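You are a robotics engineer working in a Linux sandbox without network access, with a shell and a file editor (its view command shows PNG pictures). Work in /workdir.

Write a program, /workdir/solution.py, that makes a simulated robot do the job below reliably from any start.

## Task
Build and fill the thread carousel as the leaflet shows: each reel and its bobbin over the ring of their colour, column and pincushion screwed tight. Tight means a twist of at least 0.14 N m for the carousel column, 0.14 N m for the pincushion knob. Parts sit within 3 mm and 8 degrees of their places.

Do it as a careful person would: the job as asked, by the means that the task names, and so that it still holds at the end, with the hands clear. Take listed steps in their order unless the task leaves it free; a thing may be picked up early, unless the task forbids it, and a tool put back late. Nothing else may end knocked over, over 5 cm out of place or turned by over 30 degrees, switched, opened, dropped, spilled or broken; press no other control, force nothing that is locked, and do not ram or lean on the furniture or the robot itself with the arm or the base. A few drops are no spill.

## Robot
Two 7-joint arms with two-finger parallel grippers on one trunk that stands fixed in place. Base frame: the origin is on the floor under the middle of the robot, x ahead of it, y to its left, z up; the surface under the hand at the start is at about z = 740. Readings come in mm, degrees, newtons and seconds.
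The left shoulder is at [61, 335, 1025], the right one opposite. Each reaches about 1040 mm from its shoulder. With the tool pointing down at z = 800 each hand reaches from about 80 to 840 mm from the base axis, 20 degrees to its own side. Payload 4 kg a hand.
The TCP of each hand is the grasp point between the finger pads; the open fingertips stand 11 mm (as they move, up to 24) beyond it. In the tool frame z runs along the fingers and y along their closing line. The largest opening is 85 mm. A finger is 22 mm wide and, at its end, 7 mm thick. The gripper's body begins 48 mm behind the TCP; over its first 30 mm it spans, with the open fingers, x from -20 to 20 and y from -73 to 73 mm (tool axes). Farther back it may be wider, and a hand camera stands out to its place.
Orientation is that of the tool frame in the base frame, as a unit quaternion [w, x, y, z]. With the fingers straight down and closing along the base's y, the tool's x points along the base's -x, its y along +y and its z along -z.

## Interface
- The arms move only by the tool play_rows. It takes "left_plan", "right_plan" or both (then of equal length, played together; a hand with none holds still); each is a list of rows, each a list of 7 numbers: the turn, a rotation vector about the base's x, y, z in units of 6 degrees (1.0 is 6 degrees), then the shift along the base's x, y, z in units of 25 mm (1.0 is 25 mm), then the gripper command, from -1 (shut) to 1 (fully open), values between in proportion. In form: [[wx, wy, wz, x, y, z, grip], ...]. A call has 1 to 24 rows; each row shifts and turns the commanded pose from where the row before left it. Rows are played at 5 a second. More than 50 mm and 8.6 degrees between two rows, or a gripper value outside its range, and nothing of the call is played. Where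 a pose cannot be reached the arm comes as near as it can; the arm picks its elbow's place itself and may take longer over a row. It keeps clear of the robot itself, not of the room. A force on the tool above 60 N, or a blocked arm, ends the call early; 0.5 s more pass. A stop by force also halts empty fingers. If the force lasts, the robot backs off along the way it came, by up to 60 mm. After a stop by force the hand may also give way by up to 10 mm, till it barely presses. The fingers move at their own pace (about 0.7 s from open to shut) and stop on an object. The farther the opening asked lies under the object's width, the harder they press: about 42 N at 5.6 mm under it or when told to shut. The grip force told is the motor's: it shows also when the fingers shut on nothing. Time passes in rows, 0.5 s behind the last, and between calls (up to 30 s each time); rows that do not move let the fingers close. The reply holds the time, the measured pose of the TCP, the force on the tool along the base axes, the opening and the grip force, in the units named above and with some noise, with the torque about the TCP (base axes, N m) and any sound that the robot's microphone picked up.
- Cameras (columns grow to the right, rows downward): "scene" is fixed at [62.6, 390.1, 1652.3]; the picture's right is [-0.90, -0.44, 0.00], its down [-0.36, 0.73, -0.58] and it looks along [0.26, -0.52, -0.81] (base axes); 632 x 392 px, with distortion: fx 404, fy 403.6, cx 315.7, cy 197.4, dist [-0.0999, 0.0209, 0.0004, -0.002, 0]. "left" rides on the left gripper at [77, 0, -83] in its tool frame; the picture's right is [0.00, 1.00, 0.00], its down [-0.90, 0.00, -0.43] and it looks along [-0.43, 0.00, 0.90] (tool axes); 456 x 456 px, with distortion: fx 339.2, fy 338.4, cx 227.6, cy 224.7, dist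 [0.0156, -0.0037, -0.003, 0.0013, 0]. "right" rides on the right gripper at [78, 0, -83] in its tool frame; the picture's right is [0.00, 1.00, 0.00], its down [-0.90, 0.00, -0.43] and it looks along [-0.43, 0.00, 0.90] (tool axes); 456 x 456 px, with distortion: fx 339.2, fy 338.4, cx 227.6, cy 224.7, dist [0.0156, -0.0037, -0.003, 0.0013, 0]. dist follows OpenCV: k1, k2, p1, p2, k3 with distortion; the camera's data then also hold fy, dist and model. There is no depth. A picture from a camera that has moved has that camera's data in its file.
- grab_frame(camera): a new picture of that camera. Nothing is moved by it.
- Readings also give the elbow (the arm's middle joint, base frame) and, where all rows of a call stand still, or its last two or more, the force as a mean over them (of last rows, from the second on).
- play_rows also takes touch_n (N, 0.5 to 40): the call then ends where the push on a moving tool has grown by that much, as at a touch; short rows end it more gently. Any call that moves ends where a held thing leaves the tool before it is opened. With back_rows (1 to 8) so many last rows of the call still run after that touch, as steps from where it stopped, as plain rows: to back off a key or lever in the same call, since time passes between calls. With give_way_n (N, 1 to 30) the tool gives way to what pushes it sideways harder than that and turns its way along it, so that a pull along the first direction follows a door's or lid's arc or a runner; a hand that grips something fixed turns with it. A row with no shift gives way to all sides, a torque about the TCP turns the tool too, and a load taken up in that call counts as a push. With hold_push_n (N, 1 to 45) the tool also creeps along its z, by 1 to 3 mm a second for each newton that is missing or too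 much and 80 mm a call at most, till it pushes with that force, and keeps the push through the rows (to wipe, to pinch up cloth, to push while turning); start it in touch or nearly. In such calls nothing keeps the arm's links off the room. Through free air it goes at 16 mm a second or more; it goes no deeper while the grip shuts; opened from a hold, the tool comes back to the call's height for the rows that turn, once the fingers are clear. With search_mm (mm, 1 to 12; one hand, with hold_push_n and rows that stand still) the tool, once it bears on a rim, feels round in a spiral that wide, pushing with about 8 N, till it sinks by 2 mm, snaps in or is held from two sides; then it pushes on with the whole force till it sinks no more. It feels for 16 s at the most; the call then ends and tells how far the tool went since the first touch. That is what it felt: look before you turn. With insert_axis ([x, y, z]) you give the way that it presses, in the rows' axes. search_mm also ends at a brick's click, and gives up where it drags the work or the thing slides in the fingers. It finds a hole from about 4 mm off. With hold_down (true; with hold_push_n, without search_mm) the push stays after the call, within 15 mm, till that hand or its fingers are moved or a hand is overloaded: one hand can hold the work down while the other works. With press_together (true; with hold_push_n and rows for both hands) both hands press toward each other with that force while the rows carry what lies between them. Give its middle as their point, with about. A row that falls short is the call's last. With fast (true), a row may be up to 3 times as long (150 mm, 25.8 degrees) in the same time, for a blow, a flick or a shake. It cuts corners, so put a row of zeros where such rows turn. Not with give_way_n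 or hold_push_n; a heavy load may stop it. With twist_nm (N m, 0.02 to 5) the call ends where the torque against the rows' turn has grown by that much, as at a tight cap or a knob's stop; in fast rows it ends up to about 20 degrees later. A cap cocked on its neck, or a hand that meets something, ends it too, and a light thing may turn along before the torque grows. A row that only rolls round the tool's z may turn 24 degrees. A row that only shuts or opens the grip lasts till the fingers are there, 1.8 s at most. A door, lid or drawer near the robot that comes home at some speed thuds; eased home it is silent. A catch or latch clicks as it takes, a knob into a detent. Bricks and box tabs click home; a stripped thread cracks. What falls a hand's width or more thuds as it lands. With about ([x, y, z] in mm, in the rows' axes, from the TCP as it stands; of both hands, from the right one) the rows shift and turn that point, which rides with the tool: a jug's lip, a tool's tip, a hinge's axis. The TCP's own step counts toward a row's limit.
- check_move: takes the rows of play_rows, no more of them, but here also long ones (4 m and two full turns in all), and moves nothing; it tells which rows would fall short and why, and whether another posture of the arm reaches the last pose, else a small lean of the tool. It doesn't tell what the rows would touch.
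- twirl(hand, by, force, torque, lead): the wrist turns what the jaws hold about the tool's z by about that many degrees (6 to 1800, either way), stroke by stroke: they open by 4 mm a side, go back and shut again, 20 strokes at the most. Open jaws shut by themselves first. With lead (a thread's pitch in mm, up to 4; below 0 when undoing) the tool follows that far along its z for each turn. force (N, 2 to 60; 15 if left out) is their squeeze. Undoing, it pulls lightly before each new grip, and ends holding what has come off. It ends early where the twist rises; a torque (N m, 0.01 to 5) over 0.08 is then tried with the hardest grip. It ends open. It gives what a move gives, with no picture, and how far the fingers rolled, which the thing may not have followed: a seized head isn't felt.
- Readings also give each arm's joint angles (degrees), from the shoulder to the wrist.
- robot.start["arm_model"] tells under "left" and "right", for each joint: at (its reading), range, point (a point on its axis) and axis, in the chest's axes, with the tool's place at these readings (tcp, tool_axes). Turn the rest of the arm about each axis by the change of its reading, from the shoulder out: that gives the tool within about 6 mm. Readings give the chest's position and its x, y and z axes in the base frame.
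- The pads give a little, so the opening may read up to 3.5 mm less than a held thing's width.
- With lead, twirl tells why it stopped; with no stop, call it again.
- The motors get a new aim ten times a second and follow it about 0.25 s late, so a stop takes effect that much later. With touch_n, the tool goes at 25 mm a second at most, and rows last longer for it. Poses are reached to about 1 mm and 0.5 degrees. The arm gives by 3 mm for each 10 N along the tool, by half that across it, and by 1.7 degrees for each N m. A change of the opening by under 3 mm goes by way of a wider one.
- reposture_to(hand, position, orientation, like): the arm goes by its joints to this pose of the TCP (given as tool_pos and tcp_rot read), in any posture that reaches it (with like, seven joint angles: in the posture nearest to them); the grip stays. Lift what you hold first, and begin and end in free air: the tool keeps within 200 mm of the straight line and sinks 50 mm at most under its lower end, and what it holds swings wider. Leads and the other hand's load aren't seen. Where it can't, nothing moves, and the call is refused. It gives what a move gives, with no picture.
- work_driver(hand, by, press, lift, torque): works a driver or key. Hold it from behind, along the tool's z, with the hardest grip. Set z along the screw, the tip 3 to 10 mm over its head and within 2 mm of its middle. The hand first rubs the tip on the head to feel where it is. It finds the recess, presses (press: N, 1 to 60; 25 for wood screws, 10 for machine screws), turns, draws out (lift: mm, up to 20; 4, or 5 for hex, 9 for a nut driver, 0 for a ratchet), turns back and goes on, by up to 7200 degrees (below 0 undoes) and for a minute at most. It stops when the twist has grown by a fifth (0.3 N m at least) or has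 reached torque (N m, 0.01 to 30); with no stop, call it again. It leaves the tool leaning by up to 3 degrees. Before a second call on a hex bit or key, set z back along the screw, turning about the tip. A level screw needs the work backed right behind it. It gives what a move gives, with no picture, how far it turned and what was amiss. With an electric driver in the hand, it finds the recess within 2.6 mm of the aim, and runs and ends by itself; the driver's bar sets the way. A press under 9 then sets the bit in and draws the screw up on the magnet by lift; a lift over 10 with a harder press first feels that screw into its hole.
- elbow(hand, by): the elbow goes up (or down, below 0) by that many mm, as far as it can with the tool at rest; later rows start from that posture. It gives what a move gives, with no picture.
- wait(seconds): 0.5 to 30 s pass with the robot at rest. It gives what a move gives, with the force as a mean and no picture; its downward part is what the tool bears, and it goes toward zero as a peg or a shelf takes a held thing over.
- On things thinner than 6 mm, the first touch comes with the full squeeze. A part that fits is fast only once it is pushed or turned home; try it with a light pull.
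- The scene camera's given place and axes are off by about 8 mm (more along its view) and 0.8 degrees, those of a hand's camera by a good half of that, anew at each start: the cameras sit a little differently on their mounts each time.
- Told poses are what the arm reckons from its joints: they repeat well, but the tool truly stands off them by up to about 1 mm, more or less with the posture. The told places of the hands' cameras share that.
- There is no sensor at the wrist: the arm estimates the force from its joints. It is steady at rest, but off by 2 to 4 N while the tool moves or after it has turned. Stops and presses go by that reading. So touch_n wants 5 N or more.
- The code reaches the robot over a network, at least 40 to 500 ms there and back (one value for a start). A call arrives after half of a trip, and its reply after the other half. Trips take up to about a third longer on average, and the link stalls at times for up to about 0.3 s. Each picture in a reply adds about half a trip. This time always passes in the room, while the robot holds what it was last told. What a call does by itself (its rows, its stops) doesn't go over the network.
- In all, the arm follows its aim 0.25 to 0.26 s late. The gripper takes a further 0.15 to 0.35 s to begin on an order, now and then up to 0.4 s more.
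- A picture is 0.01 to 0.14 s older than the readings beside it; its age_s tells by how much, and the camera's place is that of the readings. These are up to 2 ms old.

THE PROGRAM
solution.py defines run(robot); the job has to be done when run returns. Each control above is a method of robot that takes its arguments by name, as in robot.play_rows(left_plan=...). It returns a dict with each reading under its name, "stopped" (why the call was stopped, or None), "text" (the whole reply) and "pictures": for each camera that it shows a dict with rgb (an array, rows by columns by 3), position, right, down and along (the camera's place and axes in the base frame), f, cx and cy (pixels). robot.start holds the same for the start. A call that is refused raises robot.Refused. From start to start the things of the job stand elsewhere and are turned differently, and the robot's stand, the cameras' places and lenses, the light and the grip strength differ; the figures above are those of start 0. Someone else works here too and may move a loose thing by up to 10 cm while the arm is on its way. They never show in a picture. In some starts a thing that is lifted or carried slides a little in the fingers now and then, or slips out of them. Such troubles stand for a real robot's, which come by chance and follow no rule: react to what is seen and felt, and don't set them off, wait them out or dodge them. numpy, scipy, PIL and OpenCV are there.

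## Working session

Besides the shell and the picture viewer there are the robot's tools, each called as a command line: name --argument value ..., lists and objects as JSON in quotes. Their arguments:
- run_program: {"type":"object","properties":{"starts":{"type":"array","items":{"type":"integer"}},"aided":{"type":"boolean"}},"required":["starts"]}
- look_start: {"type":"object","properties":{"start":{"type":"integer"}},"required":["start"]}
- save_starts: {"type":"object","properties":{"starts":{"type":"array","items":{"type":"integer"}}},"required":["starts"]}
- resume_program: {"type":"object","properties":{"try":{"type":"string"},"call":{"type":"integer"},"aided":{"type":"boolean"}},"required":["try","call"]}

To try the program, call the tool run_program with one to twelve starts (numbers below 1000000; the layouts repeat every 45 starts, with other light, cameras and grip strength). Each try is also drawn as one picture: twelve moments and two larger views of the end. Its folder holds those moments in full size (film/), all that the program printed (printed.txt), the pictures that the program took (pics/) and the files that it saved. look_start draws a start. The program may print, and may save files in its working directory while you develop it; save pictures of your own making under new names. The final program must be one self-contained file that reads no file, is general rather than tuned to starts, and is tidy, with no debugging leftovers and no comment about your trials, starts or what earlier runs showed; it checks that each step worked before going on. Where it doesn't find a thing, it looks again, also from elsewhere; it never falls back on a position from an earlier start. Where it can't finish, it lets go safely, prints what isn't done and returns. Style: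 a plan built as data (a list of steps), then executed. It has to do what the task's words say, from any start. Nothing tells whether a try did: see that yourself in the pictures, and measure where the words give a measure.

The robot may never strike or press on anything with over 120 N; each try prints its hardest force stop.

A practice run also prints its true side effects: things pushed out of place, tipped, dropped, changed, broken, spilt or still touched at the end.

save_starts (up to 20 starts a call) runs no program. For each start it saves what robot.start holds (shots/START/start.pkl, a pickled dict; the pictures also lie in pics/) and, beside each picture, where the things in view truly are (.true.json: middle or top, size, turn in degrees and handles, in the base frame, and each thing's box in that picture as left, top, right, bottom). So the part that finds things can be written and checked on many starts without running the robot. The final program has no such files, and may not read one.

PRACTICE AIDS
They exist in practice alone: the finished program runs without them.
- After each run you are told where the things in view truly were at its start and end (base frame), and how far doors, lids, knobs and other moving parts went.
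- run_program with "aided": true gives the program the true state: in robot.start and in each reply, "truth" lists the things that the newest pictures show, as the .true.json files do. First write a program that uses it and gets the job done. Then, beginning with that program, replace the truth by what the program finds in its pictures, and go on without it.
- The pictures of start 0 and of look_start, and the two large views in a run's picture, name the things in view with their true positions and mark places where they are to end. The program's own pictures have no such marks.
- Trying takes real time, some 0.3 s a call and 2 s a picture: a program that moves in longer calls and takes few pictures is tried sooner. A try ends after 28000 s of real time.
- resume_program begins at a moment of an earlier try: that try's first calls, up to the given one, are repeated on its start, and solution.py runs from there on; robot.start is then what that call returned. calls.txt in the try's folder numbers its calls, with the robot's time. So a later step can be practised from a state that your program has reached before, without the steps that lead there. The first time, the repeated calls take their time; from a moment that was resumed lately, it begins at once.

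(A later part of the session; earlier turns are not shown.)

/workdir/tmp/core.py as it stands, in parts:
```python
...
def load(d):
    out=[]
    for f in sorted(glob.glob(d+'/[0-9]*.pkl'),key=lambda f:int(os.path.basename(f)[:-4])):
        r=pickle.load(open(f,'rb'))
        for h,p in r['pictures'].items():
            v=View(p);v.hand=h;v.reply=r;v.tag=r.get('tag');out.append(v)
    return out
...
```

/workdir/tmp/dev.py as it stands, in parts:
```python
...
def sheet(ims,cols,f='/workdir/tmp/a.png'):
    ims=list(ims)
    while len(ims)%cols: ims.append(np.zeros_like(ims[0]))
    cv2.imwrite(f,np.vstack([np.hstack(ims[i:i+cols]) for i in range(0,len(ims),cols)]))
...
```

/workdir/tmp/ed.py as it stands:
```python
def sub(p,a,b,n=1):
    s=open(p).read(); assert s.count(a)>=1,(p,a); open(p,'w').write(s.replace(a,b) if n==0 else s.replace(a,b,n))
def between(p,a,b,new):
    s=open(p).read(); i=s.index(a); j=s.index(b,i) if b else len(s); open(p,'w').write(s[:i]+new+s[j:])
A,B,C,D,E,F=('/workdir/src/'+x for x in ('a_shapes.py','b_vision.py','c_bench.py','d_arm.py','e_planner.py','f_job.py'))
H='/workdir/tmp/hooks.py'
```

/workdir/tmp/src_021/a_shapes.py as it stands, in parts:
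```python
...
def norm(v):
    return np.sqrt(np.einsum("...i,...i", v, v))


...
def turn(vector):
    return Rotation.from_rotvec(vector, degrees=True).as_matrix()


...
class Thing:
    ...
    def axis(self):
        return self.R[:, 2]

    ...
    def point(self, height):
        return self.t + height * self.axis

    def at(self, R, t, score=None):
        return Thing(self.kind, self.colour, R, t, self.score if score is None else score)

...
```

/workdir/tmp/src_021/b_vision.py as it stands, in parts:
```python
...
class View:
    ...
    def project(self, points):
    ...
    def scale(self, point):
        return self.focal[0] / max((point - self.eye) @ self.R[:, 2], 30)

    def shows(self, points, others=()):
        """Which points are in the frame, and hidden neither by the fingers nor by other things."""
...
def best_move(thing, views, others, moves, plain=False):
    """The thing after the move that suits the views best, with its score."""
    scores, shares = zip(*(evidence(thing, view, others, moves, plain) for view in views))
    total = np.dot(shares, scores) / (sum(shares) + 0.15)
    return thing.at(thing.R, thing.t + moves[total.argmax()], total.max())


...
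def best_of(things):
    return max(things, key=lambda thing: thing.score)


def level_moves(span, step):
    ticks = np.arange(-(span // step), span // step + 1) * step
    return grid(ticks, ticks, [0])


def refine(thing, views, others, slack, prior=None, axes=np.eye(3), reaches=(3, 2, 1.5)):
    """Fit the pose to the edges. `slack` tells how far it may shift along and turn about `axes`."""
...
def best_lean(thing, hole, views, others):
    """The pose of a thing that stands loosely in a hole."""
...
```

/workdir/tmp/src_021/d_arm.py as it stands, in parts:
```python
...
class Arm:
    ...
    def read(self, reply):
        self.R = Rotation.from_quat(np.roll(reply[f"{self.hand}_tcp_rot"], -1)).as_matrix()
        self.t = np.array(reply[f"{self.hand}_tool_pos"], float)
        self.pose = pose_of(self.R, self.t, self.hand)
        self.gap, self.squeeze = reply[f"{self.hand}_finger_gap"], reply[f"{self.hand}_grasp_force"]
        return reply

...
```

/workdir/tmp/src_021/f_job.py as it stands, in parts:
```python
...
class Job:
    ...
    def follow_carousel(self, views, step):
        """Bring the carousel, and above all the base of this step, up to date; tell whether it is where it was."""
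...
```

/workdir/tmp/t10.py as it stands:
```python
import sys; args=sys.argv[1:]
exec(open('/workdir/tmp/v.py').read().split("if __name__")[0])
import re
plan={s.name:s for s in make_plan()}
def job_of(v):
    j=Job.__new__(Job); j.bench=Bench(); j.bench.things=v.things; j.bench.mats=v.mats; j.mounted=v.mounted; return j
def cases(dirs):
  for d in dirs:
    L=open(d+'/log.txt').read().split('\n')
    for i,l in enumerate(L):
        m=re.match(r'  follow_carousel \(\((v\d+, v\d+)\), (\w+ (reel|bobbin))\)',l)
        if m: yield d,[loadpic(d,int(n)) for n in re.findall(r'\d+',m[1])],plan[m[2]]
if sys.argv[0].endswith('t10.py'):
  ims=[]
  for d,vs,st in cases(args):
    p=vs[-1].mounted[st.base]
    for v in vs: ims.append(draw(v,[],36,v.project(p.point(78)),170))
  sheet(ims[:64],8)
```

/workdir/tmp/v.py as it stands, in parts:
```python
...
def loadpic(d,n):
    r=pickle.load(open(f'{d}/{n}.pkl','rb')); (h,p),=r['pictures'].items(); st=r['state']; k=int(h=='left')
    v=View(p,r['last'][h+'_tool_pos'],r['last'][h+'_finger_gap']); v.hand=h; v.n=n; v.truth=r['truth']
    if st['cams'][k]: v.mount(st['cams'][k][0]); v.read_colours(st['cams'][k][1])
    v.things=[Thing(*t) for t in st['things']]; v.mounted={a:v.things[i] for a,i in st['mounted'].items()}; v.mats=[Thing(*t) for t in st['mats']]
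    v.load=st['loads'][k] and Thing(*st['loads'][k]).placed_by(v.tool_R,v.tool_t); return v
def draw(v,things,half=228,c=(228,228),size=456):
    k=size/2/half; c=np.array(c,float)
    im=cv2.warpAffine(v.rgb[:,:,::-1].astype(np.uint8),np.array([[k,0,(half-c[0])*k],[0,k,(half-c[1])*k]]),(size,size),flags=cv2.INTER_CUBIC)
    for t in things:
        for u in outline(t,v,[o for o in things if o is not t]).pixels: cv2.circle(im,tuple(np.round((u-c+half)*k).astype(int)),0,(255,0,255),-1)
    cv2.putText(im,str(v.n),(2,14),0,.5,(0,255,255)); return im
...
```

```bash
cd /workdir; cat > tmp/e8.py <<'E'
exec(open('/workdir/tmp/ed.py').read())
between(B,'def best_lean(','def rest_poses','''def best_lean(thing, hole, views, others):
    """The pose of a thing that stands loosely in a hole."""
    leans = [lean for lean in level_moves(6, 1) if norm(lean) < 5.7]
    rough = best_of(best_move(thing.at(turn(lean), hole), views, others, level_moves(1.4, 0.7)) for lean in leans)
    return refine(rough, views, others, (1, 1, 0.1, 1, 1, 1), reaches=(2, 1.5))


''')
E
python3 tmp/e8.py; cat > tmp/t11.py <<'E'
import sys; a2=sys.argv[1:]; sys.argv[0]='x'
exec(open('/workdir/tmp/t10.py').read())
ims=[]
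for d,vs,st in cases(a2):
    j=job_of(vs[-1]); t0=time.time(); j.follow_carousel(vs,st); p=j.mounted[st.base]
    c=[x for x in vs[-1].truth if 'peg' in x['name'] and norm(x['centre']-p.middle)<12]
    print(vs[0].n,st.name,'%.2f'%p.score,p.axis[:2]*57.3,'top',p.point(84),c and ((p.middle-c[0]['centre']).round(1),c[0]['tilt']),'%.1fs'%(time.time()-t0))
    for v in vs: ims.append(draw(v,[p]+[t for t in [v.load] if t],27,v.project(p.point(76)),170))
sheet(ims[:64],8)
E
sed -i 's/for u in outline(t,v,\[o for o in things if o is not t\]).pixels/for u in outline(t,v,[o for o in things+v.things if norm(o.t-t.t)>8]).pixels/' tmp/v.py
python3 tmp/t11.py runs/021_start2 runs/021_start3 runs/019_start7 runs/021_start9
```

```text
282 green reel 0.74 [ 3.2 -3.4] top [569.8 -48.8 851.4] (array([ 0.4, -0.2, -0.4]), 5) 0.8s
292 green reel 0.00 [-0.8 -4. ] top [564.5 -48.9 851.5] [] 0.9s
326 green reel 0.73 [-5.  -2.2] top [549.7 -44.9 851.4] (array([ 1.4, -0.2, -0.4]), 6) 1.2s
370 blue reel 0.83 [-4.  -3.3] top [626.4   6.7 851.8] (array([ 0.4,  0.1, -0.1]), 5) 0.8s
394 red reel 0.68 [-0.8 -3.9] top [577.6  75.4 852.1] (array([1.2, 0.2, 0.2]), 4) 1.0s
419 yellow reel 0.57 [-3.9 -4.1] top [503.2  22.3 851.6] (array([ 0. ,  0.3, -0.2]), 5) 1.3s
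442 green bobbin 0.63 [ 1.7 -0.4] top [562.6 -44.3 851.7] (array([-0.7,  0. , -0.3]), 0) 0.9s
467 blue bobbin 0.74 [ 1.  -1.6] top [631.8  11.3 852. ] (array([0.1, 1.5, 0.1]), 0) 0.9s
491 red bobbin 0.76 [-0.2  1. ] top [577.2  79.7 852.3] (array([ 1.4, -1. ,  0.3]), 0) 1.6s
516 yellow bobbin 0.52 [-0.5 -0.1] top [508.   26.1 852. ] (array([1.3, 1.1, 0. ]), 0) 0.9s
225 green reel 0.75 [ 0.1 -0.9] top [477.6 -41.  851.7] (array([ 0.5,  0.7, -0.3]), 0) 0.8s
250 blue reel 0.72 [0.5 0.3] top [524.4  33.8 851.5] (array([-0. , -1.4, -0.5]), 0) 1.2s
273 red reel 0.74 [-0.5 -1.2] top [449.7  80.4 851.5] (array([ 1.1,  1.3, -0.5]), 0) 0.9s
298 yellow reel 0.77 [0.6 1.8] top [404.2   8.  851.7] (array([ 0.8,  0.7, -0.3]), 2) 0.9s
321 green bobbin 0.60 [-0.4  1.5] top [478.  -40.2 851.7] (array([ 1.3, -0.3, -0.3]), 0) 1.0s
344 blue bobbin 0.60 [ 0.5 -1.2] top [523.9  35.3 851.5] (array([-0.4,  1.2, -0.5]), 0) 1.1s
369 red bobbin 0.71 [ 1.4 -1.4] top [447.2  79.6 851.5] (array([-0.8,  0.6, -0.5]), 0) 1.0s
379 red bobbin 0.75 [2.3 1.4] top [451.6  80.  851.4] (array([-1.1, -1. , -0.5]), 0) 1.0s
404 yellow bobbin 0.57 [-0.2  0.4] top [404.5   7.4 851.7] (array([ 1.7,  1.1, -0.3]), 0) 1.0s
414 yellow bobbin 0.64 [-0.4  0.7] top [404.3   6.8 851.7] (array([ 1.6, -0.7, -0.3]), 0) 1.5s
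230 green reel 0.89 [-3.  -1.1] top [496.2  80.8 851.6] (array([ 0.4, -0.4, -0.3]), 3) 0.9s
257 blue reel 0.83 [-0.6 -0. ] top [420.6  46.1 851.9] (array([ 1. ,  0.1, -0.1]), 0) 0.9s
281 red reel 0.92 [0.  1.4] top [457.7 -33.2 851.9] (array([ 0.7, -1.2, -0.1]), 0) 1.0s
305 yellow reel 0.83 [ 0.1 -0.5] top [537.5   4.  851.8] (array([ 0.5,  0.4, -0.2]), 0) 1.2s
329 green bobbin 0.75 [-1.1 -1.6] top [498.1  83.2 851.7] (array([ 0.9,  0.4, -0.2]), 1) 0.9s
355 blue bobbin 0.73 [1.6 0.2] top [420.1  44.1 851.8] (array([-0.1, -1.1, -0.1]), 0) 1.0s
381 red bobbin 0.77 [ 1.7 -0. ] top [461.  -33.7 851.9] (array([-0.3,  0.3, -0.1]), 0) 1.0s
430 yellow bobbin 0.73 [-0.5  0.8] top [537.6   7.3 851.8] (array([-0. , -1.3, -0.2]), 0) 1.4s
249 green reel 0.90 [ 0.2 -0.7] top [658.1 150.8 852.4] (array([-0. ,  2.3,  0.5]), 0) 0.9s
274 blue reel 0.76 [-1.  -1.4] top [573.6 119.5 852.6] (array([-0.6,  0.5,  0.6]), 0) 0.9s
```

View /workdir/tmp/a.png

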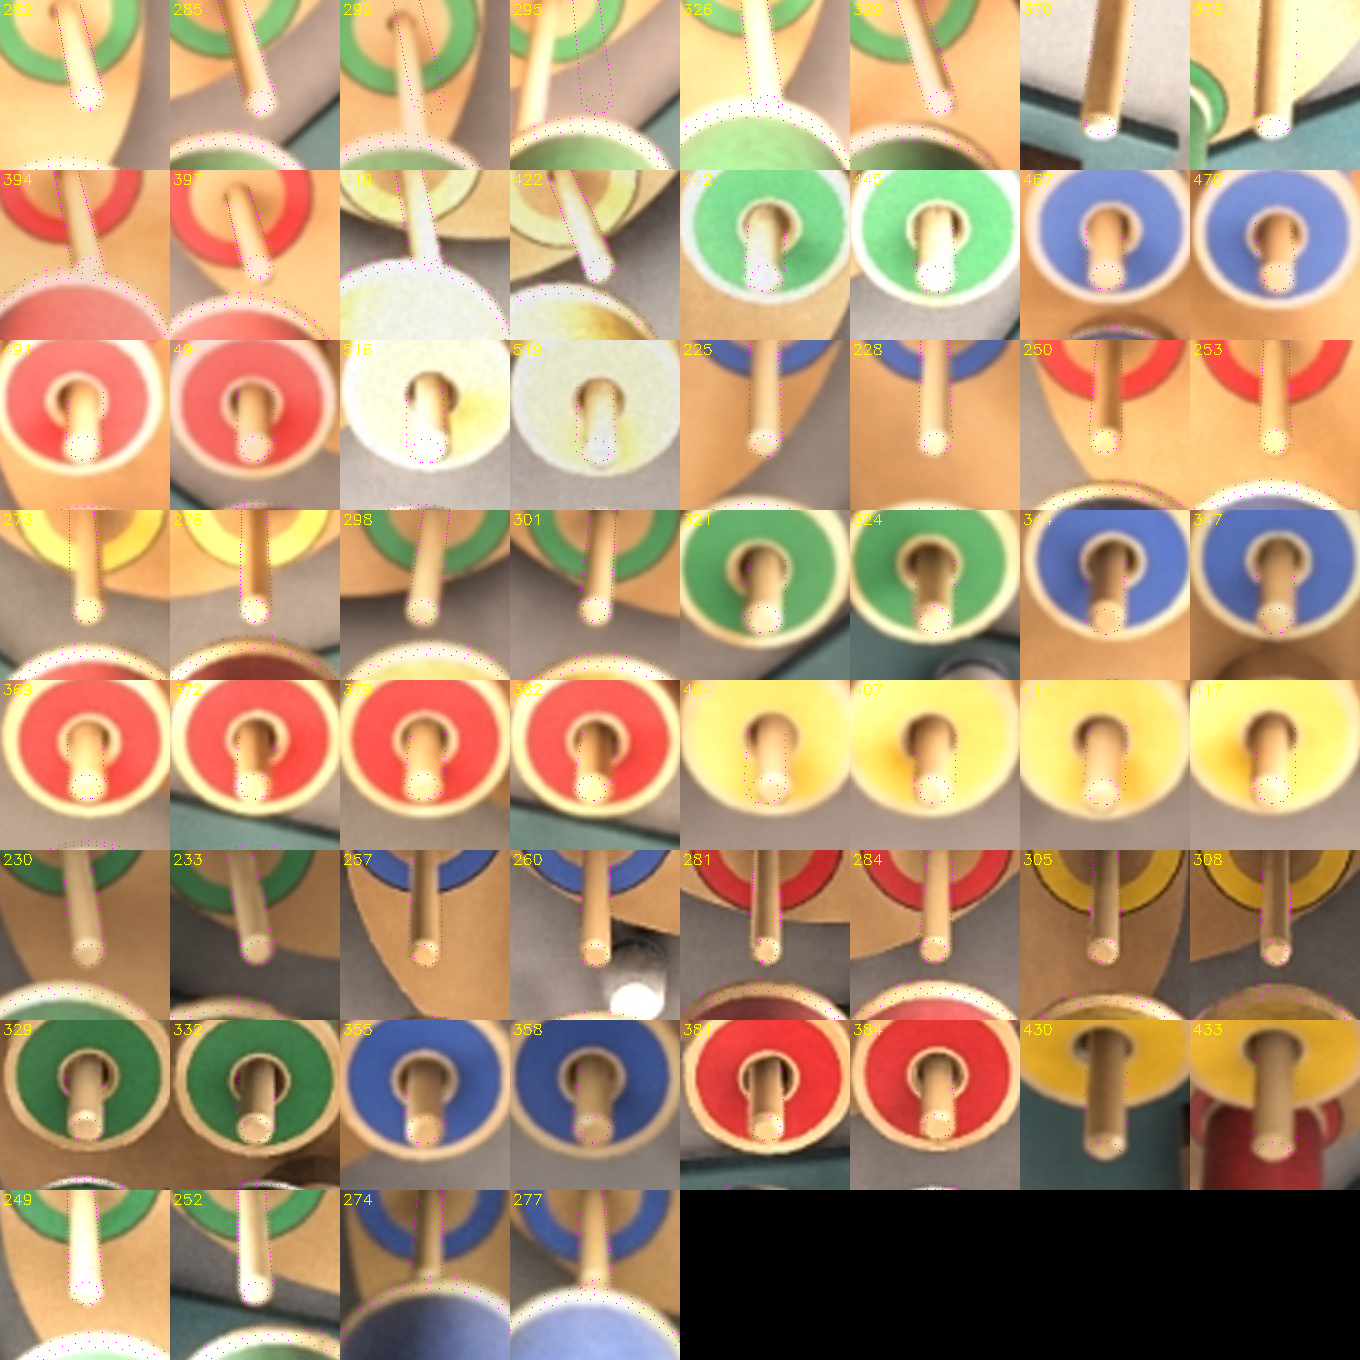

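```bash
cd /workdir; cat > tmp/t12.py <<'E'
exec(open('/workdir/tmp/v.py').read().split("if __name__")[0])
d='/workdir/runs/021_start3'
ns=[int(f.split('/')[-1][:-4]) for f in glob.glob(d+'/*.pkl')]
vs=[loadpic(d,n) for n in sorted(ns) if n>495]
P=np.array([633,201,759.]); vs=[v for v in vs if v.shows(P[None])[0]]
print([v.n for v in vs])
ims=[draw(v,[],26*v.scale(P),v.project(P),300) for v in vs]
d='/workdir/runs/021_start2'; ns=sorted(int(f.split('/')[-1][:-4]) for f in glob.glob(d+'/*.pkl'))
P=np.array([570,18,921.])
for n in ns[-3:]+[759,762,667]:
    if n in ns:
        v=loadpic(d,n)
        if v.shows(P[None])[0]: ims.append(draw(v,[v.mounted['knob']],26*v.scale(P),v.project(P),300))
sheet(ims,4)
E
python3 tmp/t12.py; grep -h -i -o '{[^{]*knob[^}]*}' shots/0/pics/*.true.json shots/*/pics/*.true.json 2>/dev/null | head -3;  python3 - <<'E'
import json,glob
for f in glob.glob('/workdir/shots/*/pics/*.true.json'):
    T=json.load(open(f)); T=T['things'] if isinstance(T,dict) else T
    for t in T:
        if 'knob' in t['name']: print(f[15:30],t)
E
```

```text
[499, 502, 534, 536, 538, 542]
```

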